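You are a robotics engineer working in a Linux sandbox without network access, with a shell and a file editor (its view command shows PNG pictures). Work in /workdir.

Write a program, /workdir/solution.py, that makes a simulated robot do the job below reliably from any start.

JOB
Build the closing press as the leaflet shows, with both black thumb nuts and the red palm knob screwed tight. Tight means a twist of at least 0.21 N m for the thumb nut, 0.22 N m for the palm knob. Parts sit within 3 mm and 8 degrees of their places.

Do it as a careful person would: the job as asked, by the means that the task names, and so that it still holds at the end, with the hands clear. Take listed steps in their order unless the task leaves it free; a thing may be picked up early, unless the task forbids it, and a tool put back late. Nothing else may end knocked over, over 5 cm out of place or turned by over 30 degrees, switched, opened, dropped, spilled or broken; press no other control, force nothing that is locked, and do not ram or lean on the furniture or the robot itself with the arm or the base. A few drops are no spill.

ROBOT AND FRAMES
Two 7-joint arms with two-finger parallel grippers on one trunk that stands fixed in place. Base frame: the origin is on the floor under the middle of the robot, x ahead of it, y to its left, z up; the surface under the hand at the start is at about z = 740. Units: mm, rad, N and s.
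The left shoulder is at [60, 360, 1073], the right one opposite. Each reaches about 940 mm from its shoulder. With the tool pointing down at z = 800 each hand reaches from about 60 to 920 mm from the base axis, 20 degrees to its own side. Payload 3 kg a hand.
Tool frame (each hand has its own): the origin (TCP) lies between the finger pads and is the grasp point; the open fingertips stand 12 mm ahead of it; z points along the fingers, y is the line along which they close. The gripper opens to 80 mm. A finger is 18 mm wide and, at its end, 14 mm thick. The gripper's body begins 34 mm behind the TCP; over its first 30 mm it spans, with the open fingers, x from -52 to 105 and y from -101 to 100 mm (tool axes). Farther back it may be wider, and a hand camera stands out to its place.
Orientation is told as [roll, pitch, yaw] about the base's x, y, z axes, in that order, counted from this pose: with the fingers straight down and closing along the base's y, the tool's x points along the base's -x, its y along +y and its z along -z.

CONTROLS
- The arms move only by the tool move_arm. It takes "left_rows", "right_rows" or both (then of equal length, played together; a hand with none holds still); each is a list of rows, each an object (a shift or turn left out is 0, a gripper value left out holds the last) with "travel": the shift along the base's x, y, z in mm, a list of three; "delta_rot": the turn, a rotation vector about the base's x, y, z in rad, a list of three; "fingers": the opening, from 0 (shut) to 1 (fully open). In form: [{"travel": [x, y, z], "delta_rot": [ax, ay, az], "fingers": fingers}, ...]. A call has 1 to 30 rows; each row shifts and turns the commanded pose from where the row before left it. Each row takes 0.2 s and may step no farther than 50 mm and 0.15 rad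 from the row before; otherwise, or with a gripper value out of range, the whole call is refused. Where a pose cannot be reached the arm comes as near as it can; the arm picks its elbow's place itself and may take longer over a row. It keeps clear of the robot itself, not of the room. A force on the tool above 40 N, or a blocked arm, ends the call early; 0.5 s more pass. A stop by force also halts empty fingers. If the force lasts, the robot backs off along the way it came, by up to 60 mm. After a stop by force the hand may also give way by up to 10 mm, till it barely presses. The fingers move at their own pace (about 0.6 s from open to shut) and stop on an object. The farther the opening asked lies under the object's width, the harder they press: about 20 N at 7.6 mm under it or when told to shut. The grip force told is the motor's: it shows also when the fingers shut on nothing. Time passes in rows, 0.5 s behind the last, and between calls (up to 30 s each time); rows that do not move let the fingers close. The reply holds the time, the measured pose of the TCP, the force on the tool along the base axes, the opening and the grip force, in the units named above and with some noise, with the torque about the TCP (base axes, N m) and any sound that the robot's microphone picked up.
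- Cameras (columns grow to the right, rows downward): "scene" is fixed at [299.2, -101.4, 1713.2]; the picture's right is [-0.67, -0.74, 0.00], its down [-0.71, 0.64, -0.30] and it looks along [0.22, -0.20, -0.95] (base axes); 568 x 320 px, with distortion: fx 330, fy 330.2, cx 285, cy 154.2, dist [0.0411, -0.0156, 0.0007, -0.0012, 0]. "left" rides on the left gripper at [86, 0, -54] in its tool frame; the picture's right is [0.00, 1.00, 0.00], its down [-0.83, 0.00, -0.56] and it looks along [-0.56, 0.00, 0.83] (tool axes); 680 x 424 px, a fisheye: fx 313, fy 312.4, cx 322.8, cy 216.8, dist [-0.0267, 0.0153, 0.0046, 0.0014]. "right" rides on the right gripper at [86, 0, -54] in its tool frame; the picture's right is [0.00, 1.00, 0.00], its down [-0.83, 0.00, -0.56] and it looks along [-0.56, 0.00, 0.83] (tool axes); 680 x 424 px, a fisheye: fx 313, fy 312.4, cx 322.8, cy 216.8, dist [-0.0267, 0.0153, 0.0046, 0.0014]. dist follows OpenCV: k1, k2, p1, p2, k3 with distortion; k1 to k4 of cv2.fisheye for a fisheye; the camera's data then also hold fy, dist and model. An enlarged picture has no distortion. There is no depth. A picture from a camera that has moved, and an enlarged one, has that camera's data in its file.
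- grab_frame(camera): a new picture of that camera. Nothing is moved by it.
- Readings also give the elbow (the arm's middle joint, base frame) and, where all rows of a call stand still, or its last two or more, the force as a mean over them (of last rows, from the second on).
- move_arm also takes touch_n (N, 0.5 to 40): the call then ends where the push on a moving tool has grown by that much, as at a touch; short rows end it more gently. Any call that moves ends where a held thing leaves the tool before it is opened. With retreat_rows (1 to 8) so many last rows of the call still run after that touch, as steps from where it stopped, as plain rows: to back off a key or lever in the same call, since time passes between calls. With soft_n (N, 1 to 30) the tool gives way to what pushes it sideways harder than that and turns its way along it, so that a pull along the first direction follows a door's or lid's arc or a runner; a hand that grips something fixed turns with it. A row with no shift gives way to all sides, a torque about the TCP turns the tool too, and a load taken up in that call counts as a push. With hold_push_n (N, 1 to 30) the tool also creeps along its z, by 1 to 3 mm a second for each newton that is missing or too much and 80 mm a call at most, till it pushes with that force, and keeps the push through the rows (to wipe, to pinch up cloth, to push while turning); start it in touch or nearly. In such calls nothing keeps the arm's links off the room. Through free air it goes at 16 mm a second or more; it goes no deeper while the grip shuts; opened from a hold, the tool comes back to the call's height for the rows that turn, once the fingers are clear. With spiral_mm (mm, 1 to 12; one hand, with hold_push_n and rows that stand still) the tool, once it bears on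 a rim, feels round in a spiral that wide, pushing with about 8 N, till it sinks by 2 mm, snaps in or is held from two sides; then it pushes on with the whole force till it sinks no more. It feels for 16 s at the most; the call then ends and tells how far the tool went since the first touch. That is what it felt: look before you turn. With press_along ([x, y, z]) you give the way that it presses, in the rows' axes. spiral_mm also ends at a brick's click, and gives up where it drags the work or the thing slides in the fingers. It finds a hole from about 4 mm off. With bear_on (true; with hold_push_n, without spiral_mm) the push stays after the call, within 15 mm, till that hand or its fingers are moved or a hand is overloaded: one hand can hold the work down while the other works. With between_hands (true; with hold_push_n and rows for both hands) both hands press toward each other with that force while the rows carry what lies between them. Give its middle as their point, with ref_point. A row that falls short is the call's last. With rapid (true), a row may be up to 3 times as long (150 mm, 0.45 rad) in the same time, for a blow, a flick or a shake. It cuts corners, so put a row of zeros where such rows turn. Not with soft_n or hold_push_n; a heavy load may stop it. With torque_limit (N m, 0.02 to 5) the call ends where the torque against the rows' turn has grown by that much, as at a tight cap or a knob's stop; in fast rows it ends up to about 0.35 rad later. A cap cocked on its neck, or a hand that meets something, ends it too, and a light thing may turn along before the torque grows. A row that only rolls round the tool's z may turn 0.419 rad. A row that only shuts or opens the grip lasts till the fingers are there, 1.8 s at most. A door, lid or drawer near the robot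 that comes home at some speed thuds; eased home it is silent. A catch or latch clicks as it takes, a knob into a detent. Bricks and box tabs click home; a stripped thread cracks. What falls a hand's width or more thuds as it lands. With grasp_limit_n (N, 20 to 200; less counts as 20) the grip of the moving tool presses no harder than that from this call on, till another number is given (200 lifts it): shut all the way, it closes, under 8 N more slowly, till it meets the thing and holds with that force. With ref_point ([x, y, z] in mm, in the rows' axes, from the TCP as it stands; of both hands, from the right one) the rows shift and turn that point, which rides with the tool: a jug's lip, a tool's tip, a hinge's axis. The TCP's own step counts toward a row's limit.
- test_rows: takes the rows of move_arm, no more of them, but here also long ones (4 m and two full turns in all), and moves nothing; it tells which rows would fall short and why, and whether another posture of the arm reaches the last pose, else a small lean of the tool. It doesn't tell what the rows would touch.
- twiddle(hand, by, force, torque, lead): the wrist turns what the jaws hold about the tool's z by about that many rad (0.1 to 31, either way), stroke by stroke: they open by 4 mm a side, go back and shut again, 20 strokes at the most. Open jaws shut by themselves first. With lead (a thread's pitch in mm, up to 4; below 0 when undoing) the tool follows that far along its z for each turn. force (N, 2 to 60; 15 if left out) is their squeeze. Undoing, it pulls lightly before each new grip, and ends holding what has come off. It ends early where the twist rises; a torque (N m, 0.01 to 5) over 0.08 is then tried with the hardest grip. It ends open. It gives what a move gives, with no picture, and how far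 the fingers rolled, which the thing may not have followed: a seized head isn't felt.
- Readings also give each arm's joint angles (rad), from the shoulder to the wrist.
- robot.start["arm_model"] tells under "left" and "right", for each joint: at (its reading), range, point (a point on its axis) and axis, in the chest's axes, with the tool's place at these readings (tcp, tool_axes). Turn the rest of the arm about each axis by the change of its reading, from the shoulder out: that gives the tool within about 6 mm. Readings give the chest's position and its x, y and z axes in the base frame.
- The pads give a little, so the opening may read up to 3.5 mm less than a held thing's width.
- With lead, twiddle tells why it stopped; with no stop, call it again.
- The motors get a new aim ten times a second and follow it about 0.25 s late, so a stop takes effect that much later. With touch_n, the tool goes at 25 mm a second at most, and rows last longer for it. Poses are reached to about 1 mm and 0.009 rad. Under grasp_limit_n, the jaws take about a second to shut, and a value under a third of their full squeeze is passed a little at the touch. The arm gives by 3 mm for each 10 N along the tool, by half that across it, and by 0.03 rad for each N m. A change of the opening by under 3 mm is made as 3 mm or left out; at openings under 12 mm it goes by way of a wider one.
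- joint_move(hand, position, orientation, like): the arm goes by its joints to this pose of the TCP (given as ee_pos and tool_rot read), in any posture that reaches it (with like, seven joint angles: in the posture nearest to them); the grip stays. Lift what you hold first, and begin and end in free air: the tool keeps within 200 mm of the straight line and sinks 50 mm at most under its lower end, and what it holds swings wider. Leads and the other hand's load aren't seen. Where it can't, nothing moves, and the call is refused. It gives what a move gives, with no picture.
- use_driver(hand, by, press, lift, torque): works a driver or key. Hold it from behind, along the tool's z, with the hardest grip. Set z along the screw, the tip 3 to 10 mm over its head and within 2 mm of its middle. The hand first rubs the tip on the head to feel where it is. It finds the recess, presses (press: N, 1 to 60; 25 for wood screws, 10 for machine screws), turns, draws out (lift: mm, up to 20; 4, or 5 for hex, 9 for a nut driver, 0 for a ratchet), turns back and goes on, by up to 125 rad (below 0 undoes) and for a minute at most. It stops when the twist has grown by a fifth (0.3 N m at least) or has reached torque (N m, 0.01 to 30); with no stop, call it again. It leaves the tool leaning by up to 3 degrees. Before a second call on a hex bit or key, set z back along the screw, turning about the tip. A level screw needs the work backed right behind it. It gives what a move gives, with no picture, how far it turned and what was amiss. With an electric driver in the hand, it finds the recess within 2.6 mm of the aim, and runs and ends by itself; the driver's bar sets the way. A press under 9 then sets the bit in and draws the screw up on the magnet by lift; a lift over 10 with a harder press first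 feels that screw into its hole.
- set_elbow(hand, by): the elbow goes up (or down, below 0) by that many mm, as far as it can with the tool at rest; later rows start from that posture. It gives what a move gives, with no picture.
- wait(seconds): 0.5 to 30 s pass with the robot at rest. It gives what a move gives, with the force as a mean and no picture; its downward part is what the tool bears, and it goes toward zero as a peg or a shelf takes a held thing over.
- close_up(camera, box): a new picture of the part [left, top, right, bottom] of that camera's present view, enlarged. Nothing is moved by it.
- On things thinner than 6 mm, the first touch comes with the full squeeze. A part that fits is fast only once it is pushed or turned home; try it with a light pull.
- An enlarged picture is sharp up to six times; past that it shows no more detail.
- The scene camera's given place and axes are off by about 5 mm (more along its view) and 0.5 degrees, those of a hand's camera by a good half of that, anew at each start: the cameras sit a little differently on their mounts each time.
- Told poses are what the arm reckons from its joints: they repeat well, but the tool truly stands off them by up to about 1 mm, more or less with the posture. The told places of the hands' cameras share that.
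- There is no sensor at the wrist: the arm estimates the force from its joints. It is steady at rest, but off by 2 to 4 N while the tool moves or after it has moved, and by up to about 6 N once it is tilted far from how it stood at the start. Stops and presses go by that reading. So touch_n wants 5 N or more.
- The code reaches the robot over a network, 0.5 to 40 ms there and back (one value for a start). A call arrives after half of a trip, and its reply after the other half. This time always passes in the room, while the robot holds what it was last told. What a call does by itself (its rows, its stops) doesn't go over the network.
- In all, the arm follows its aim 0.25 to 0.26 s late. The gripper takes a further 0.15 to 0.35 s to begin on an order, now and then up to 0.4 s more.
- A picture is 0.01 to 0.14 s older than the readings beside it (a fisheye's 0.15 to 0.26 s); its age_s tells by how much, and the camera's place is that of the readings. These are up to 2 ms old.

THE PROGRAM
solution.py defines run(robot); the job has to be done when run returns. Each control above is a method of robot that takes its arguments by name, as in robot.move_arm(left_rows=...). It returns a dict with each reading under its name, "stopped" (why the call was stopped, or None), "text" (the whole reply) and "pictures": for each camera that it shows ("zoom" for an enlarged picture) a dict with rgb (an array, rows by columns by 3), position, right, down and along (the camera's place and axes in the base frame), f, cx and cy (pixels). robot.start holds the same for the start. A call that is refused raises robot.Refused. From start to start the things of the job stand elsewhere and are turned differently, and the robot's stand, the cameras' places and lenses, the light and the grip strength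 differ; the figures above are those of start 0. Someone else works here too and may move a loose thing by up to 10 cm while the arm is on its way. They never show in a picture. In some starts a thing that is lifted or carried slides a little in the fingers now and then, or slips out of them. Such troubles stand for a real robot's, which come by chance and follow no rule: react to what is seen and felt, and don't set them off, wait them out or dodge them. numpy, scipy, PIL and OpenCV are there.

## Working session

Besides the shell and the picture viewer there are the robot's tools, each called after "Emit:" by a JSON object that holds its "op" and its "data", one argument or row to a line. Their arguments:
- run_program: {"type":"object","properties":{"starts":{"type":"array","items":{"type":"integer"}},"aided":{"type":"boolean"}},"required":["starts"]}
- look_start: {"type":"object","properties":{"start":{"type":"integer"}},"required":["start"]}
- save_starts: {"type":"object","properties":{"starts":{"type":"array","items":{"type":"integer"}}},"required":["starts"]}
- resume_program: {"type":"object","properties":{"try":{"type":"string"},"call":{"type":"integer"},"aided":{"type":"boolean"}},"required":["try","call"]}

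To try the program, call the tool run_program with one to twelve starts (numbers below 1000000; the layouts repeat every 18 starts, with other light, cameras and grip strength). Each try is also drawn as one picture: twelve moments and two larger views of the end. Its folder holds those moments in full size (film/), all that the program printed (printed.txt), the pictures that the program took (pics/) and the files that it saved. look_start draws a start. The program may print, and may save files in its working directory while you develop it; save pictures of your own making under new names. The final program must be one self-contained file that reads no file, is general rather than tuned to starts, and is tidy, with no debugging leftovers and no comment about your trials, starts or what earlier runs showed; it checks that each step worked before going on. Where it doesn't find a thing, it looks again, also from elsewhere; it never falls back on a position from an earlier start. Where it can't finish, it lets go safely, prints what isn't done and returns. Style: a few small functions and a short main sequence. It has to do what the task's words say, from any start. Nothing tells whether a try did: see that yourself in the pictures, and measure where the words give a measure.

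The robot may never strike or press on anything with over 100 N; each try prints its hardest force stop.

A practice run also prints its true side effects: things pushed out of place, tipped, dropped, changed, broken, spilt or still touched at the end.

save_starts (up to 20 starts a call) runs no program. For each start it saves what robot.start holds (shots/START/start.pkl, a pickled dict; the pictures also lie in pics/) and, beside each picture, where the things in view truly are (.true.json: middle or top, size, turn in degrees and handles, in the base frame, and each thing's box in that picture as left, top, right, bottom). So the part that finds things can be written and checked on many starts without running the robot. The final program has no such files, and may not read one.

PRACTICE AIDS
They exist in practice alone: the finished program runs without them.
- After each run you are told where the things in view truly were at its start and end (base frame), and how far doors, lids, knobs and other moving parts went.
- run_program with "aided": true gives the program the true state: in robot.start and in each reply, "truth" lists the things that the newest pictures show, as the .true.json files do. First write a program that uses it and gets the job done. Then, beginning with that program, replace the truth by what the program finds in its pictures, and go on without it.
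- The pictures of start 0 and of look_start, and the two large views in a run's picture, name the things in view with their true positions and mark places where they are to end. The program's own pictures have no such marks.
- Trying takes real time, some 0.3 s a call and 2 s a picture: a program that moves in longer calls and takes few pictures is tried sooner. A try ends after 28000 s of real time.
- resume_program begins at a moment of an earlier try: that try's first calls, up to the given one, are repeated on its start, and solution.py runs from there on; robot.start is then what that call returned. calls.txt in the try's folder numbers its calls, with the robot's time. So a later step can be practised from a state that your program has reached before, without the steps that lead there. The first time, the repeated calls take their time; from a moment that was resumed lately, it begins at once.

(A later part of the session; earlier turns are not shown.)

View /workdir/pics/t.png

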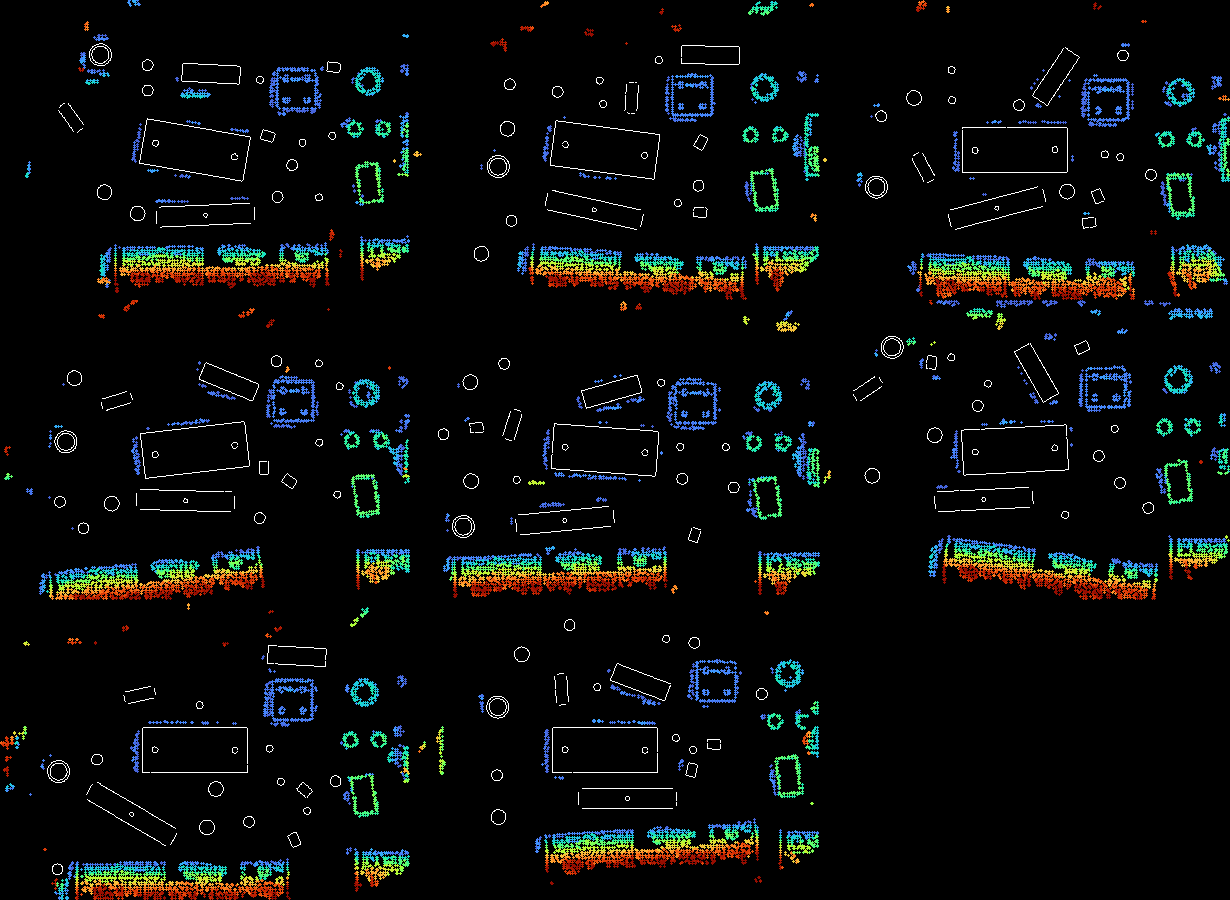

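```bash
cd /workdir; ls; wc -l press.py
```

```text
cand.pkl
data.py
dbg.py
dev.py
ev.py
ev2.py
ev3.py
gv.py
gv2.py
gv3.py
lay.py
mounts.pkl
pics
press.py
resurvey.py
runs
shots
simplan.py
solution.py
start0
v0.py
v1.py
v1r.py
v2.py
v3.py
v4.py
v4s.py
669 press.py
```

```bash
cd /workdir; sed -n 1,330p press.py
```

```text
"""Builds the closing press with the right arm, finding every part with that hand's camera.

A part's pose is (x, y, z of its underside, yaw). A hand pose is (x, y, z, yaw, tilt), the tilt
being about the line along which the fingers close, so that a part held that way stays upright.
"""
from dataclasses import dataclass, replace
from itertools import product

import cv2
import numpy as np
from scipy import ndimage
from scipy.optimize import least_squares
from scipy.spatial import Delaunay, cKDTree
from scipy.spatial.transform import Rotation

TABLE = 740.0
TRAVEL = 935.0
SHOULDER = np.array([60.0, -360.0, 1073.0])
DOWN = np.diag([-1.0, 1.0, -1.0])
TWIST = 0.35


class Failed(Exception):
    """A step did not work."""


# ---------------------------------------------------------------- the parts

def ring(radius, z, x=0.0):
    """A level circle as rows of (x, y, z, normal x, normal y)."""
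    a = np.linspace(0, 2 * np.pi, int(6.3 * radius), endpoint=False)
    return np.c_[x + radius * np.cos(a), radius * np.sin(a), z + 0 * a, np.cos(a), np.sin(a)]


def oblong(length, width, z, x=0.0, corner=1.0):
    """A level rectangle without its corners, in the same form."""
    a, b = (np.linspace(corner - s / 2, s / 2 - corner, int(s - 2 * corner)) for s in (length, width))
    return np.vstack([np.c_[x + a, s * width / 2 + 0 * a, z + 0 * a, 0 * a, s + 0 * a] for s in (-1, 1)]
                     + [np.c_[x + s * length / 2 + 0 * b, b, z + 0 * b, s + 0 * b, 0 * b] for s in (-1, 1)])


@dataclass
class Grip:
    width: float        # of the part between the pads
    tips: float         # height of the fingertips over the part's underside
    along: float = 0.0  # from the part's middle toward the hand's heading
    turn: float = 0.0   # of the hand against the part's length

    @property
    def opening(self):
        return self.width + 9


@dataclass(eq=False)
class Kind:
    name: str
    size: tuple                 # length and width
    rims: list                  # the edges of its top face, the outer one first
    colour: tuple               # log brightness, red/green and green/blue, against the table's
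    grips: tuple = ()           # the best one first
    heights: tuple = (0, 0, 0)  # its underside over the table where it meets its place, is let go, and ends
    studs: tuple = ()           # what stands out over the top face

    def __post_init__(self):
        self.round, self.edges = self.size[0] == self.size[1], np.vstack(self.rims)
        self.entry, self.let_go, self.seat = self.heights


BASE = Kind("base", (210, 90), [oblong(210, 90, 20), ring(4.9, 20, -45), ring(4.9, 20, 45)], (-0.1, -0.73, 0),
            studs=(ring(6, 112, -80), ring(6, 112, 80)))
BLOCK = Kind("die block", (116, 36), [oblong(116, 36, 16), ring(5, 16, -45), ring(5, 16, 45),
                                      oblong(27.8, 20.8, 16, -18), oblong(27.8, 20.8, 16, 18)], (0.03, -1.03, -1.05),
             [Grip(36, 6, along) for along in (0, -32, 32)], (23, 20, 20))
PIN = Kind("locating pin", (14, 14), [ring(7, 38)], (-0.3, -0.18, -0.27), [Grip(14, 28)], (36, 10, 10))
NEST = Kind("lock nest", (26, 19), [oblong(26, 19, 27), oblong(20, 13, 27)], (0.6, -0.25, -0.26),
            [Grip(19, 18), Grip(26, 18, turn=np.pi / 2)], (36, 20, 20))
COLLAR = Kind("stop collar", (21.6, 21.6), [ring(10.8, 28), ring(7, 28)], (0.18, 0.03, 0.7),
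              [Grip(21.6, 17)], (112, 53, 20))
SPRING = Kind("return spring", (21.6, 21.6), [ring(10.8, 34), ring(7.3, 34)], (0.05, 0.03, 0.95),
              [Grip(21.6, 19)], (112, 51, 48))
PLATE = Kind("ram plate", (196, 40), [oblong(196, 40, 12, corner=7), ring(7, 12, -80), ring(7, 12, 80),
                                      ring(4.9, 12, -18), ring(4.9, 12, 18)], (0.5, -0.29, -0.33),
             [Grip(40, 2)] + [Grip(8, 22, turn=turn) for turn in (1.57, 0.8, -0.8, 0)], (112, 84, 84), (ring(4, 44),))
NUT = Kind("thumb nut", (29.4, 29.4), [ring(14.7, 16), ring(4.3, 16)], (-0.43, -0.22, -0.3),
           [Grip(29.4, 5)], (112, 103, 96))
PUNCH = Kind("punch", (14, 14), [ring(7, 44)], (0.5, -0.22, -0.26), [Grip(14, 35.5)], (96, 62, 62))
BAR = Kind("keeper bar", (62, 24), [oblong(62, 24, 10, corner=5), ring(4.9, 10)], (-0.08, 0.45, 1.1),
           [Grip(24, 2), Grip(62, 2, turn=np.pi / 2), Grip(24, 2, -15), Grip(24, 2, 15)], (128, 106, 106))
KNOB = Kind("palm knob", (44, 44), [ring(22, 30)], (-0.34, 1.22, -0.12), [Grip(44, 17)], (128, 120, 116), (ring(17, 37),))

# The leaflet's order: the part, the part that it is lined up with, and its place along the press.
STEPS = [(BLOCK, BASE, 0), (PIN, BLOCK, -45), (PIN, BLOCK, 45), (NEST, BLOCK, -18), (NEST, BLOCK, 18),
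         (COLLAR, BASE, -80), (COLLAR, BASE, 80), (SPRING, BASE, -80), (SPRING, BASE, 80), (PLATE, BASE, 0),
         (NUT, BASE, -80), (NUT, BASE, 80), (PUNCH, PLATE, -18), (PUNCH, PLATE, 18), (BAR, PLATE, 0),
         (KNOB, PLATE, 0)]


def heading(yaw):
    return np.array([np.cos(yaw), np.sin(yaw), 0.0])


def placed(edges, pose):
    c, s = np.cos(pose[3]), np.sin(pose[3])
    turn = np.array([[c, s], [-s, c]])
    return np.c_[edges[:, :2] @ turn + pose[:2], edges[:, 2] + pose[2], edges[:, 3:] @ turn]


def slot(guide, kind, along):
    """The pose in which a part ends, from the pose of the part that it is lined up with."""
    return np.r_[guide[:2] + along * heading(guide[3])[:2], TABLE + kind.seat, guide[3]]


def tops(kind, pose):
    return placed(np.vstack([kind.rims[0], *kind.studs])[::2], pose)[:, :3]


# ---------------------------------------------------------------- the hand

def axes(pose):
    return Rotation.from_euler("ZY", pose[3:]).as_matrix() @ DOWN


def hand_boxes(opening):
    """Fingers, body, motor, camera, its bracket and the wrist, as (low, high) corners in the tool frame."""
    gap = opening / 2
    fingers = [[(-w, gap, z0), (w, gap + thick, z1)] for w, thick, z0, z1 in
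               ((9, 14, -4, 12), (10, 20, -12, -4), (11, 26, -34, -12))]
    fingers += [[(x0, -y1, z0), (x1, -y0, z1)] for (x0, y0, z0), (x1, y1, z1) in fingers]
    return np.array(fingers + [[(-21, -101, -95), (21, 101, -34)], [(-52, -17, -80), (-21, 17, -44)],
                               [(75, -15, -82), (106, 15, -50)], [(52, -15, -95), (80, 15, -72)],
                               [(21, -15, -100), (52, 15, -80)], [(-46, -46, -260), (46, 46, -100)]])


def gaps(pose, opening, points):
    """How far each point is from the hand."""
    low, high = hand_boxes(opening).transpose(1, 0, 2)
    local = ((points - pose[:3]) @ axes(pose))[:, None]
    return np.sqrt((np.maximum(np.maximum(low - local, local - high), 0) ** 2).sum(2).min(1))


def strain(pose):
    """0 for a pose that the arm reaches with ease, 1 at the end of its reach or of its wrist's turn."""
    tool = axes(pose)[:, 2]
    out = pose[:3] - 207 * tool - SHOULDER
    stretch = np.hypot(np.linalg.norm(np.cross(out, tool)) - 88, out @ tool)
    bearing = np.arctan2(out[1], out[0])
    outward = tool @ heading(bearing)
    return max(0, (250 - stretch) / 28, (stretch - 670) / 42, (abs(pose[3] - bearing - 0.785) - 2.45) / 0.4,
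               (outward - (stretch - 350) / 900) / 0.15 if outward > 0.05 else 0)


def raised(pose, z=TRAVEL):
    return np.r_[pose[:2], z, pose[3:]]


class Arm:
    """The right arm. It keeps track of the commanded pose, from which the rows count."""

    def __init__(self, robot):
        self.robot = robot
        self.aim = np.zeros(5)
        self.take(robot.start)

    def take(self, reply, trust=1.0):
        """Notes a reply and draws the commanded pose toward the measured one."""
        tool = Rotation.from_euler("xyz", reply["right_tool_rot"]).as_matrix()
        tcp = np.array(reply["right_ee_pos"], float)
        middle = np.arctan2(*(tcp - SHOULDER)[1::-1]) + 0.785
        yaw = middle + (np.arctan2(-tool[0, 1], tool[1, 1]) - middle + np.pi) % (2 * np.pi) - np.pi
        self.pose = np.r_[tcp, yaw, np.arctan2(-tool[2, 0], tool[2, 2])]
        self.tool = tool @ DOWN
        self.opening = reply["right_opening"]
        self.stopped = reply.get("stopped")
        if self.stopped or np.abs((self.pose - self.aim) * [1, 1, 1, 100, 100]).max() > 3:
            trust = 1.0
        self.aim = self.aim + trust * (self.pose - self.aim)
        self.aim_tool = self.tool if trust == 1 else axes(self.aim)
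        return reply

    def rows(self, poses, step, turn):
        rows, last, tool = [], self.aim, self.aim_tool
        for goal in poses:
            count = 1 + int(max(np.linalg.norm((goal - last)[:3]) / step, np.linalg.norm((goal - last)[3:]) / turn))
            for pose in np.linspace(last, goal, count + 1)[1:]:
                rows.append({"travel": (pose - last)[:3].tolist(),
                             "delta_rot": Rotation.from_matrix(axes(pose) @ tool.T).as_rotvec().tolist()})
                last, tool = pose, axes(pose)
        return rows

    def reaches(self, *poses):
        return "every row is in reach" in self.robot.test_rows(right_rows=self.rows(poses, 900, 1.2))["text"]

    def move(self, *poses, step=40, opening=None, **options):
        """Goes through the poses and settles; False if something stopped it."""
        rows = self.rows(poses, step, 0.13) + [{}, {}]
        if opening is not None:
            rows[0]["fingers"] = min(opening / 80, 1)
        for first in range(0, len(rows), 30):
            reply = self.robot.move_arm(right_rows=rows[first:first + 30], **options)
            if reply["stopped"]:
                break
        self.aim = np.array(poses[-1], float)
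        self.take(reply, 0 if options else 0.4)
        return not self.stopped

    def fingers(self, opening):
        self.take(self.robot.move_arm(right_rows=[{"fingers": min(opening / 80, 1)}], grasp_limit_n=60), 0)

    def rise(self):
        return self.move(raised(self.aim, max(self.aim[2], TRAVEL)), step=25)


# ---------------------------------------------------------------- seeing

class View:
    """A picture as log brightness, two log colour ratios and a mask that leaves out the hand."""

    def __init__(self, picture, mount, hidden):
        self.picture = picture
        self.remount(mount)
        rgb = cv2.GaussianBlur(picture["rgb"].astype(np.float32), (0, 0), 0.7)
        red, green, blue = cv2.split(np.log(rgb + 0.15 * np.median(rgb) + 2))
        mask = np.ones(red.shape, np.float32)
        if "dist" in picture:
            rows, columns = np.indices(red.shape)
            mask[(np.hypot(columns - picture["cx"], rows - picture["cy"]) > 330) | (rows > 375)] = 0
        for points in hidden:
            cv2.fillConvexPoly(mask, cv2.convexHull(self.project(points).clip(-9000, 9000).astype(np.int32)), 0)
        self.image = cv2.merge([(red + green + blue) / 3, 1.5 * (red - green), 1.5 * (green - blue), mask])

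    def remount(self, mount):
        """Corrects the told place of the camera by a shift and a turn in its own axes."""
        told = np.array([self.picture[key] for key in ("right", "down", "along")]).T
        self.position = self.picture["position"] + told @ mount[:3]
        self.axes = told @ Rotation.from_rotvec(mount[3:]).as_matrix()

    def project(self, points):
        return pixels(self.picture, (points - self.position) @ self.axes)

    def plan(self, corner, shape, cell, z):
        """The picture laid on a level grid, and how much each cell of it counts."""
        x, y = (corner[i] + cell * (8 * np.arange(-1, shape[i] // 8 + 2) + 3.5) for i in (0, 1))
        grid = np.stack(np.broadcast_arrays(x[:, None], y, z), -1)
        steep = (self.position[2] - z) / np.linalg.norm(grid - self.position, axis=2)
        maps = cv2.resize(np.dstack([self.project(grid), steep]).astype(np.float32), None, fx=8, fy=8)
        u, v, steep = cv2.split(maps[8:8 + shape[0], 8:8 + shape[1]])
        image = cv2.remap(self.image, u, v, cv2.INTER_LINEAR)
        return image[..., :3], steep * cv2.erode(np.float32(image[..., 3] > 0.99), None)


def pixels(picture, rays):
    """Where rays in the camera's axes fall in a fisheye or an enlarged picture."""
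    centre = np.array([picture["cx"], picture["cy"]])
    if "dist" not in picture:
        return centre + picture["f"] * rays[..., :2] / np.maximum(rays[..., 2:], 1)
    off = np.linalg.norm(rays[..., :2], axis=-1, keepdims=True) + 1e-9
    angle = np.arctan2(off, rays[..., 2:])
    bent = angle * np.polyval([*picture["dist"][3::-1], 1], angle ** 2)
    return centre + [picture["f"], picture["fy"]] * bent * rays[..., :2] / off


def focus(views, corner, shape, cell, z):
    """Mean edge vectors and colours of a level plane: only edges at that height agree between the views."""
    edge = colour = total = 0
    for view in views:
        image, weight = view.plan(corner, shape, cell, z)
        slope = np.dstack([cv2.Sobel(image, -1, 0, 1, scale=0.125), cv2.Sobel(image, -1, 1, 0, scale=0.125)])
        strength = np.einsum("ijk,ijk->ij", slope, slope)
        edge = edge + slope * (weight / np.sqrt(strength + 0.0012 * cell))[..., None]
        colour, total = colour + image * weight[..., None], total + weight
    return edge / (total[..., None] + 0.6), colour / (total[..., None] + 1e-6)


def detect(views, kind, corner, extent, count=6):
    """The likeliest poses of a kind of part on the table, as (score, pose)."""
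    cell = 2 if kind.size[0] > 100 else 1
    shape = [int(side / cell) for side in extent]
    edge, colour = focus(views, corner, shape, cell, TABLE + kind.rims[0][0, 2])
    field = ((edge[..., :3] + 1j * edge[..., 3:]) ** 2).sum(2)
    half = int(np.hypot(*kind.size) / 2 / cell) + 2
    best, yaws = np.full(shape, -1.0), np.zeros(shape)
    for yaw in [0] if kind.round else np.arange(0, np.pi, 1.8 / half):
        rim = placed(kind.edges, [0, 0, 0, yaw])
        pattern = np.zeros((2 * half + 1, 2 * half + 1), np.complex64)
        np.add.at(pattern, tuple(np.round(rim[:, :2].T / cell + half).astype(int)), (rim[:, 3:] @ [1, 1j]) ** 2 / len(rim))
        score = sum(cv2.filter2D(part(field).copy(), -1, part(pattern).copy(), borderType=cv2.BORDER_CONSTANT)
                    for part in (np.real, np.imag))
        yaws[score > best], best = yaw, np.maximum(best, score)
    wood = np.median(colour[colour[..., 0] > 0][::7], axis=0)
    found = []
    for _ in range(4 * count):
        at = np.unravel_index(best.argmax(), best.shape)
        pose = np.r_[corner + cell * np.array(at), TABLE, yaws[at]]
        rim = placed(kind.rims[0], pose)
        inside = np.round((rim[:, :2] - 1.8 * cell * rim[:, 3:] - corner) / cell).astype(int).clip(0, np.array(shape) - 1)
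        seen = np.median(colour[tuple(inside.T)], axis=0) - wood
        miss = (seen - kind.colour) / (np.array([0.4, 0.2, 0.2]) + 0.2 * np.abs(kind.colour))
        found.append((best[at] * np.exp(-0.25 * miss @ miss), pose))
        cv2.circle(best, (int(at[1]), int(at[0])), 12 // cell, -1, -1)
    return sorted(found, key=lambda item: -item[0])[:count]


def relief(views, corner, extent):
    """The top edges of whatever stands on the table: each line of sight keeps its best focused point."""
    shape, levels = [int(side / 2) for side in extent], TABLE + np.arange(0, 140, 4)
    points, strength = [], []
    for z in levels:
        sharp = cv2.blur(np.linalg.norm(focus(views, corner, shape, 2, z)[0], axis=2), (2, 2))
        cells = np.argwhere(sharp > 0.4)
        points.append(np.c_[corner + 2 * cells - 1, np.full(len(cells), z)])
        strength.append(sharp[sharp > 0.4])
    points, strength = np.vstack(points), np.concatenate(strength)
    wins = seen = 0
    for view in views:
        at = tuple(np.round(view.project(points)).astype(int)[:, ::-1].clip(0, np.array(view.image.shape[:2]) - 1).T)
        best = np.zeros(view.image.shape[:2], np.float32)
        np.maximum.at(best, at, strength)
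        visible = (view.image[..., 3][at] > 0) & (at[0] > 0)
        wins, seen = wins + visible * (strength > 0.85 * cv2.dilate(best, None)[at]), seen + visible
    points = points[(wins >= np.maximum(0.65 * seen, 4)) & (strength > 0.45) & (points[:, 2] > TABLE + 12)]
    return points[cKDTree(points).query_ball_point(points, 12, return_length=True) > 30]


def nearest_edges(view, rim, reach):
    """For each point of an outline: the picture's edge beside it, the way across in mm a pixel, and its weight."""
    at = view.project(rim[:, :3])
    along = view.project(rim[:, :3] + 0.1 * np.c_[-rim[:, 4], rim[:, 3], 0 * rim[:, 3]]) - at
    along /= np.linalg.norm(along, axis=1, keepdims=True)
    across = np.c_[along[:, 1], -along[:, 0]]
    scale = view.picture["f"] / np.linalg.norm(rim[:, :3] - view.position, axis=1).mean()
```

```bash
cd /workdir; sed -n 330,700p press.py
```

```text
    scale = view.picture["f"] / np.linalg.norm(rim[:, :3] - view.position, axis=1).mean()
    blur = max(1.0, 0.1 * reach * scale)
    offsets = np.arange(-int(reach * scale + 3 * blur), int(reach * scale + 3 * blur) + 1)
    lines = at[:, None] + offsets[:, None] * across[:, None]
    profile = np.mean([cv2.remap(view.image, np.float32(lines + side * scale * along[:, None]), None, cv2.INTER_LINEAR)
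                       for side in (-0.4, -0.2, 0, 0.2, 0.4)], axis=0)
    step = 2.5 * blur * np.linalg.norm(ndimage.gaussian_filter1d(profile[..., :3], blur, axis=1, order=1), axis=2)
    peaks = (step[:, 1:-1] >= step[:, :-2]) & (step[:, 1:-1] > step[:, 2:])
    merit = peaks * (step / (step + 0.12) * np.exp(-0.5 * (offsets / (reach * scale)) ** 2))[:, 1:-1]
    pick = merit.argmax(1) + 1
    before, peak, after = (step[np.arange(len(rim)), pick + k] for k in (-1, 0, 1))
    offset = offsets[pick] + np.clip(0.5 * (before - after) / np.minimum(before - 2 * peak + after, -1e-9), -1, 1)
    weight = peak ** 2 / (peak ** 2 + 0.08 ** 2)
    return at + offset[:, None] * across, across / scale, np.where(profile[..., 3].min(1) > 0.99, weight, 0)


def fit(views, edges, guess, reach, lift=0.2, mount=None):
    """Fits an outline, and if asked the camera's mount, to the pictures' edges.

    Gives the pose (followed by the mount) and the share of the visible outline that lies on an edge."""
    start = values = np.r_[guess, [] if mount is None else mount]
    spread = np.array([30, 30, lift, 1, 3, 3, 3, 0.005, 0.005, 0.005])[:len(start)]
    pull = 0.15 * np.sqrt(len(edges))

    def misses(values):
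        points = placed(edges, values)[:, :3]
        for view in views if mount is not None else ():
            view.remount(values[4:])
        return np.concatenate([((view.project(points) - at) * across).sum(1) for view, (at, across, _) in zip(views, found)])

    for reach in np.geomspace(reach, 0.8, 5):
        found = [nearest_edges(view, placed(edges, values), reach) for view in views]
        weight = np.concatenate([item[2] for item in found])
        values = least_squares(lambda v: np.r_[weight * misses(v), pull * (v - start) / spread], values, x_scale=spread,
                               loss=lambda e: robust(e, len(start)), f_scale=0.2 * reach, max_nfev=15).x
    return values, (weight * (np.abs(misses(values)) < 0.35)).sum() / max(np.count_nonzero(weight), 0.3 * len(weight))


def robust(squares, exempt):
    """Cauchy loss with its derivatives, but plain squares for the last few terms."""
    loss = np.array([np.log1p(squares), 1 / (1 + squares), -1 / (1 + squares) ** 2])
    loss[:, -exempt:] = [squares[-exempt:], np.ones(exempt), np.zeros(exempt)]
    return loss


# ---------------------------------------------------------------- choosing a grasp

def covers(kind, pose, points, margin):
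    """Which points lie over a part or within a margin of it."""
    local = (points[:, :2] - pose[:2]) @ np.array([heading(pose[3])[:2], heading(pose[3] + np.pi / 2)[:2]]).T
    return (np.abs(local) < np.array(kind.size) / 2 + margin).all(1)


def columns(points, pose):
    """Points that fill the space under the given tops, around a part."""
    points = points[np.linalg.norm(points[:, :2] - pose[:2], axis=1) < 210]
    points = (points[:, None] - np.outer(np.arange(0, 160, 12), [0, 0, 1])).reshape(-1, 3)
    return points[points[:, 2] > pose[2]]


def holding(pose, grip, yaw, tilt):
    """The hand's pose on a part."""
    return np.r_[pose[:3] + grip.along * heading(yaw) + [0, 0, grip.tips + 12 * np.cos(tilt) + 5 * abs(np.sin(tilt))], yaw, tilt]


def square_to(kind, pose, grip, yaw):
    """The hand's yaw nearest to the given one that suits a grip on a part."""
    return yaw if kind.round else yaw - (yaw - pose[3] - grip.turn + np.pi / 2) % np.pi + np.pi / 2


def approaches(kind, grip, tilt, pose, known, clutter):
    """The best hand poses on a part for one grip and tilt, as (cost, pose), cheapest first."""
    known, clutter = (points[points[:, 2] > pose[2] + grip.tips - 1] for points in (known, clutter))
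    wish = 12 if pose[2] < TABLE + 5 else 7
    found = []
    for yaw in np.arange(-2.6, 4.4, 0.15) if kind.round else (-2.3, 0.8, 3.9):
        hand = holding(pose, grip, square_to(kind, pose, grip, yaw), tilt)
        effort = max(strain(hand), strain(raised(hand)) - 0.5)
        room = gaps(hand, grip.opening, known).min(initial=99) if effort < 1.3 else 0
        if room > 0.35 * wish:
            crowd = np.maximum(8 - gaps(hand, grip.opening, clutter), 0).sum() / 100
            found.append((max(wish - room, 0) ** 2 / 16 + crowd + 3 * effort ** 2 + 0.1 * abs(hand[3] - 0.8), hand))
    return sorted(found, key=lambda item: item[0])[:3]


# ---------------------------------------------------------------- the job

class Job:
    def __init__(self, robot):
        self.robot, self.arm = robot, Arm(robot)
        self.lens, self.mount = robot.start["pictures"]["right"], np.zeros(6)
        self.base, self.loose, self.clutter, self.done = None, [], np.zeros((0, 3)), []
        self.load, self.taken_at, self.surveys, self.bench = [], None, 0, None

    def go(self, *poses, **options):
        if not self.arm.move(*poses, **options):
            raise Failed(f"the arm was stopped: {self.arm.stopped}")

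    def look(self, points=None):
        """A picture of the hand's camera: the whole of it, or enlarged around some points."""
        arm = self.arm
        corners = np.array(list(product((0, 0.5, 1), repeat=3)))
        boxes = [low - 1.5 + corners * (high - low + 3) for low, high in hand_boxes(arm.opening)[:6]]
        hidden = [box @ arm.tool.T + arm.pose[:3] for box in boxes + self.load]
        if points is None:
            return View(self.robot.grab_frame(camera="right")["pictures"]["right"], self.mount, hidden)
        rays = (points - arm.pose[:3]) @ arm.tool - [86, 0, -54]
        at = pixels(self.lens, rays @ np.array([[0, 1, 0], [-0.827, 0, -0.562], [-0.562, 0, 0.827]]).T)
        half = min(np.ptp(at, axis=0).max() / 2 + 30, 205)
        centre = np.clip((at.min(0) + at.max(0)) / 2, half, np.array(self.lens["rgb"].shape[1::-1]) - half)
        picture = self.robot.close_up(camera="right", box=[*(centre - half).tolist(), *(centre + half).tolist()])
        return View(picture["pictures"]["zoom"], self.mount, hidden)

    def views_from(self, poses, points=None):
        views = []
        for pose in poses:
            self.go(pose)
            views.append(self.look(points))
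        return views

    def views_beside(self, hand, points):
        """Two views from either side of a hand pose, at travel height."""
        side = np.r_[55 * heading(hand[3] + np.pi / 2), 0, 0]
        poses = sorted((raised(hand) + side, raised(hand) - side), key=lambda p: np.linalg.norm(p - self.arm.aim))
        return self.views_from(poses, points)

    def find_base(self):
        """Finds the base from high up, then looks at it from all sides to learn how the camera sits."""
        for x in (400, 520):
            views = self.views_from([np.array([x + dx, y, 1080, 0, 0.2]) for dx, y in ((0, -520), (70, -350), (0, -180))])
            score, pose = detect(views, BASE, np.array([200, -700]), (720, 720))[0]
            if score > 0.15:
                break
        else:
            raise Failed("the base was not found")
        stands = [(0, 0, -110), (0, 0, 110), (-1.5, 50, 0), (0, 30, 0), (1.5, 50, 0), (3.0, 50, 0)]
        views = self.views_from([np.r_[pose[:2] - (back * heading(yaw) + side * heading(yaw + np.pi / 2))[:2], 910, yaw, 0]
                                 for yaw, back, side in stands], tops(BASE, pose))
        values, quality = fit(views, BASE.edges, pose, 8, mount=self.mount)
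        if quality < 0.3:
            raise Failed("the base could not be measured")
        self.base, self.mount = values[:4], values[4:]

    def survey(self):
        """Sweeps over the table and notes the loose parts and what else stands there."""
        self.arm.rise()
        yaw = (1.45, 1.15, 1.8)[self.surveys % 3]
        self.surveys += 1
        poses = []
        for i, dy in enumerate(np.linspace(-330, 420, 16)):
            y = self.base[1] + dy
            near, far = (SHOULDER[0] + np.sqrt(max(r ** 2 - (y - SHOULDER[1]) ** 2, 200 ** 2)) for r in (320, 730))
            near, far = max(near, self.base[0] - 200), min(far, self.base[0] + 130)
            poses.append(np.array([near + (far - near) * (0.5 + 0.5 * np.sin(1.8 * i)), y, 985, yaw, 0.3]))
        views = self.views_from(poses)
        corner, extent = self.base[:2] - [300, 390], (600, 820)
        points = relief(views, corner, extent)
        wanted = [kind for kind, _, _ in STEPS[len(self.done):]]
        found = [(score, kind, pose) for kind in set(wanted) for score, pose in detect(views, kind, corner, extent)]
        self.loose = []
        for score, kind, pose in sorted(found, key=lambda item: -item[0]):
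            around = covers(kind, pose, points, 18) & ~covers(kind, pose, points, 7)
            alone = around.sum() < 3.3 * (kind.size[0] + kind.size[1] + 50)
            taken = any(covers(*other, pose[None], 4)[0] for other in [(BASE, self.base)] + self.loose)
            if score > 0.15 and kind in wanted and alone and not taken:
                self.loose.append((kind, fit(views, kind.edges, pose, 2.5)[0]))
                wanted.remove(kind)
        self.bench = self.bench or Delaunay(np.vstack([tops(*part)[:, :2] for part in [(BASE, self.base)] + self.loose]))
        for other in [(BASE, self.base)] + self.loose:
            points = points[~covers(*other, points, 8)]
        points = points[np.argsort(-points[:, 2])]
        self.clutter = points[np.unique(points[:, :2] // 5, axis=0, return_index=True)[1]]

    def obstacles(self, but):
        built = [(BASE, self.base)] + [(kind, slot(self.base, kind, along)) for kind, _, along in self.done]
        return np.vstack([tops(*part) for part in built + self.loose if part is not but])

    def plan(self, parts, goal):
        """Chooses one of the parts, a grip, and hand poses to take it and to set it down that keep clear of all else."""
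        choices = []
        for part in parts:
            kind, others = part[0], self.obstacles(part)
            spaces = [(pose, columns(others, pose), columns(self.clutter, pose)) for pose in (part[1], goal)]
            for grip, tilt in product(kind.grips, (0, 0.15, -0.15, 0.3, -0.3, 0.45, 0.6)):
                for start, end in product(*(approaches(kind, grip, tilt, *space) for space in spaces)):
                    cost = start[0] + end[0] + 4 * abs(tilt) + 1.5 * (grip is not kind.grips[0])
                    choices.append((cost, part, grip, start[1], end[1]))
        for cost, part, grip, start, end in sorted(choices, key=lambda choice: choice[0])[:40]:
            if cost < 15 and self.arm.reaches(raised(start, start[2] + 60), start, raised(end), end):
                return part, grip, start, end
        return None

    def free_spots(self, part):
        """Poses on the table with room for a part and for the hand around it, the best first."""
        spots = np.array(list(product(np.arange(200, 900, 15), np.arange(-800, 100, 15))), float)
        spots = spots[(self.bench.find_simplex(spots) >= 0) & ~covers(BASE, self.base, spots, 0)]
        points = np.vstack([self.obstacles(part), self.clutter])
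        room = cKDTree(points[:, :2]).query(spots)[0] - part[0].size[0] / 2 - 45
        headroom = cKDTree(points[points[:, 2] > TABLE + 50, :2]).query(spots)[0] - 110
        merit = np.minimum(room, 10) + 0.3 * np.minimum(headroom, 0) - abs(np.linalg.norm(spots - SHOULDER[:2], axis=1) - 520) / 30
        return [np.r_[spot, TABLE, self.base[3] + turn] for spot in spots[np.argsort(-merit)[:9:4]] for turn in (0, np.pi / 2)]

    def take(self, part, grip, hand):
        """Measures a loose part from close by and lifts it; gives the grip as it came out."""
        (kind, pose), arm = part, self.arm
        hover = max(tops(kind, pose)[:, 2].max(), hand[2]) + 30
        self.go(raised(hand), opening=grip.opening)
        views = [self.look(tops(kind, pose))] + self.views_from([raised(hand, hover)], tops(kind, pose))
        pose, quality = fit(views, kind.edges, pose, 3)
        if quality < 0.3:
            raise Failed(f"the {kind.name} is no longer where it was")
        hand = holding(pose, grip, square_to(kind, pose, grip, hand[3]), hand[4])
        self.go(raised(hand, hover - 10))
        self.go(hand, step=5, touch_n=10)
        arm.fingers(0)
        self.loose = [other for other in self.loose if other is not part]
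        body = np.vstack([tops(kind, pose), tops(kind, pose) * [1, 1, 0] + [0, 0, pose[2]]])
        self.load, self.taken_at = [(body - arm.pose[:3]) @ arm.tool], hand
        error = arm.pose[:3] - hand[:3]
        self.check_grip(kind, grip)
        arm.rise()
        self.check_grip(kind, grip)
        return replace(grip, along=grip.along + error @ heading(hand[3]), tips=grip.tips + error[2])

    def check_grip(self, kind, grip):
        if not -4.5 < self.arm.opening - grip.width < 2.5:
            raise Failed(f"the {kind.name} is not in the fingers")

    def set_down(self, hand, opening):
        """Stands what the hand holds on the table."""
        self.arm.rise()
        self.arm.move(raised(hand), raised(hand, hand[2] + 15), step=25)
        self.arm.move(raised(hand, hand[2] - 1), step=2.5, touch_n=7)
        self.release(opening)
        self.arm.rise()

    def release(self, opening):
        self.arm.fingers(opening)
        self.load = []

    def make_room(self, kind):
        """Moves a part that cannot be taken straight to its place, or else its neighbour, to a free spot."""
        wanted = [pose for other, pose in self.loose if other is kind]
        if not wanted:
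            raise Failed(f"no {kind.name} was found")
        for part in sorted(self.loose, key=lambda part: np.linalg.norm((part[1] - wanted[0])[:2]))[:3]:
            for spot in self.free_spots(part):
                if plan := self.plan([part], spot):
                    grip = self.take(*plan[:3])
                    self.set_down(holding(spot, grip, *plan[3][3:]), grip.opening)
                    self.loose.append((part[0], spot))
                    return
        raise Failed(f"the {kind.name} cannot be reached")

    def measure_place(self, kind, guide, along, hand):
        """Measures the base, and the part that gives the place, from over that place."""
        views = self.views_beside(hand, np.vstack([tops(BASE, self.base), tops(guide, slot(self.base, guide, 0))]))
        pose, quality = fit(views, BASE.edges, slot(self.base, BASE, 0), 5)
        if quality > 0.2:
            self.base = pose
            if guide is not BASE:
                pose, quality = fit(views, guide.edges, slot(pose, guide, 0), 2.5)
        if quality <= 0.2:
            raise Failed(f"the {guide.name} is no longer where it was")
        return slot(pose, kind, along)

    def lower(self, kind, hand):
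        """Lowers the held part to the given hand pose, feeling for the way in if it meets a rim."""
        arm, entry = self.arm, hand[2] + kind.entry - kind.let_go
        self.go(raised(hand), raised(hand, entry + 12))
        self.go(raised(hand, entry + 3), step=4, touch_n=10)
        arm.move(raised(hand, max(entry - 5, hand[2] - 1.5)), step=1.5, touch_n=7)
        if arm.pose[2] > entry - 1.7:
            arm.take(self.robot.move_arm(right_rows=[{}] * 3, hold_push_n=8, spiral_mm=4, press_along=[0, 0, -1]))
            hand = np.r_[arm.pose[:2], hand[2:]]
        for _ in range(2):
            if arm.pose[2] > hand[2] + 0.7:
                arm.move(raised(hand, hand[2] - 1.5), step=3, touch_n=9)
        if arm.pose[2] > hand[2] + 1.7:
            raise Failed(f"the {kind.name} did not go in")

    def screw(self, kind, goal):
        """Turns a nut or the knob that rests on its stud until it is tight."""
        bearing = np.arctan2(*(goal[:3] - SHOULDER)[1::-1])
        self.go(holding(goal, kind.grips[0], bearing + 1.8, 0))
        for _ in range(6):
            self.arm.take(self.robot.twiddle(hand="right", by=31, force=20, torque=TWIST, lead=1.25))
            if self.arm.stopped:
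                break

    def seated(self, kind, along, hand):
        """Whether the pictures show a part at its place in the press."""
        goal = slot(self.base, kind, along)
        pose, quality = fit(self.views_beside(hand, tops(kind, goal)), kind.edges, goal, 2.5, lift=5)
        return quality > 0.25 and np.abs((pose - goal) * [1, 1, 1, 0 if kind.round else 25]).max() < 2.5

    def build_in(self, kind, guide, along):
        above = np.array([0, 0, kind.let_go - kind.seat, 0])
        for _ in range(3):
            if plan := self.plan([part for part in self.loose if part[0] is kind], slot(self.base, kind, along) + above):
                break
            self.make_room(kind)
        else:
            raise Failed(f"the {kind.name} cannot be brought to its place")
        grip, hand = self.take(*plan[:3]), plan[3]
        goal = self.measure_place(kind, guide, along, hand) + above
        self.check_grip(kind, grip)
        self.lower(kind, holding(goal, grip, square_to(kind, goal, grip, hand[3]), hand[4]))
        self.release(grip.opening)
        if kind in (NUT, KNOB):
            self.screw(kind, goal)
        self.arm.rise()
        if not self.seated(kind, along, hand):
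            print("NOT SEATED")
        self.done.append((kind, guide, along))


def park_left(robot):
    way = np.array([450, 300, 1120]) - robot.start["left_ee_pos"]
    robot.move_arm(left_rows=[{"travel": (way / 14).tolist()}] * 14)


def run(robot):
    park_left(robot)
    job = Job(robot)
    job.find_base()
    job.survey()
    for step in STEPS:
        for _ in range(3):
            try:
                job.build_in(*step)
                break
            except Failed as trouble:
                print("TROUBLE", trouble)
                if job.load and job.arm.opening > 4:
                    job.set_down(job.taken_at, job.arm.opening + 11)
                job.load = []
                job.survey()
        else:
            return
```

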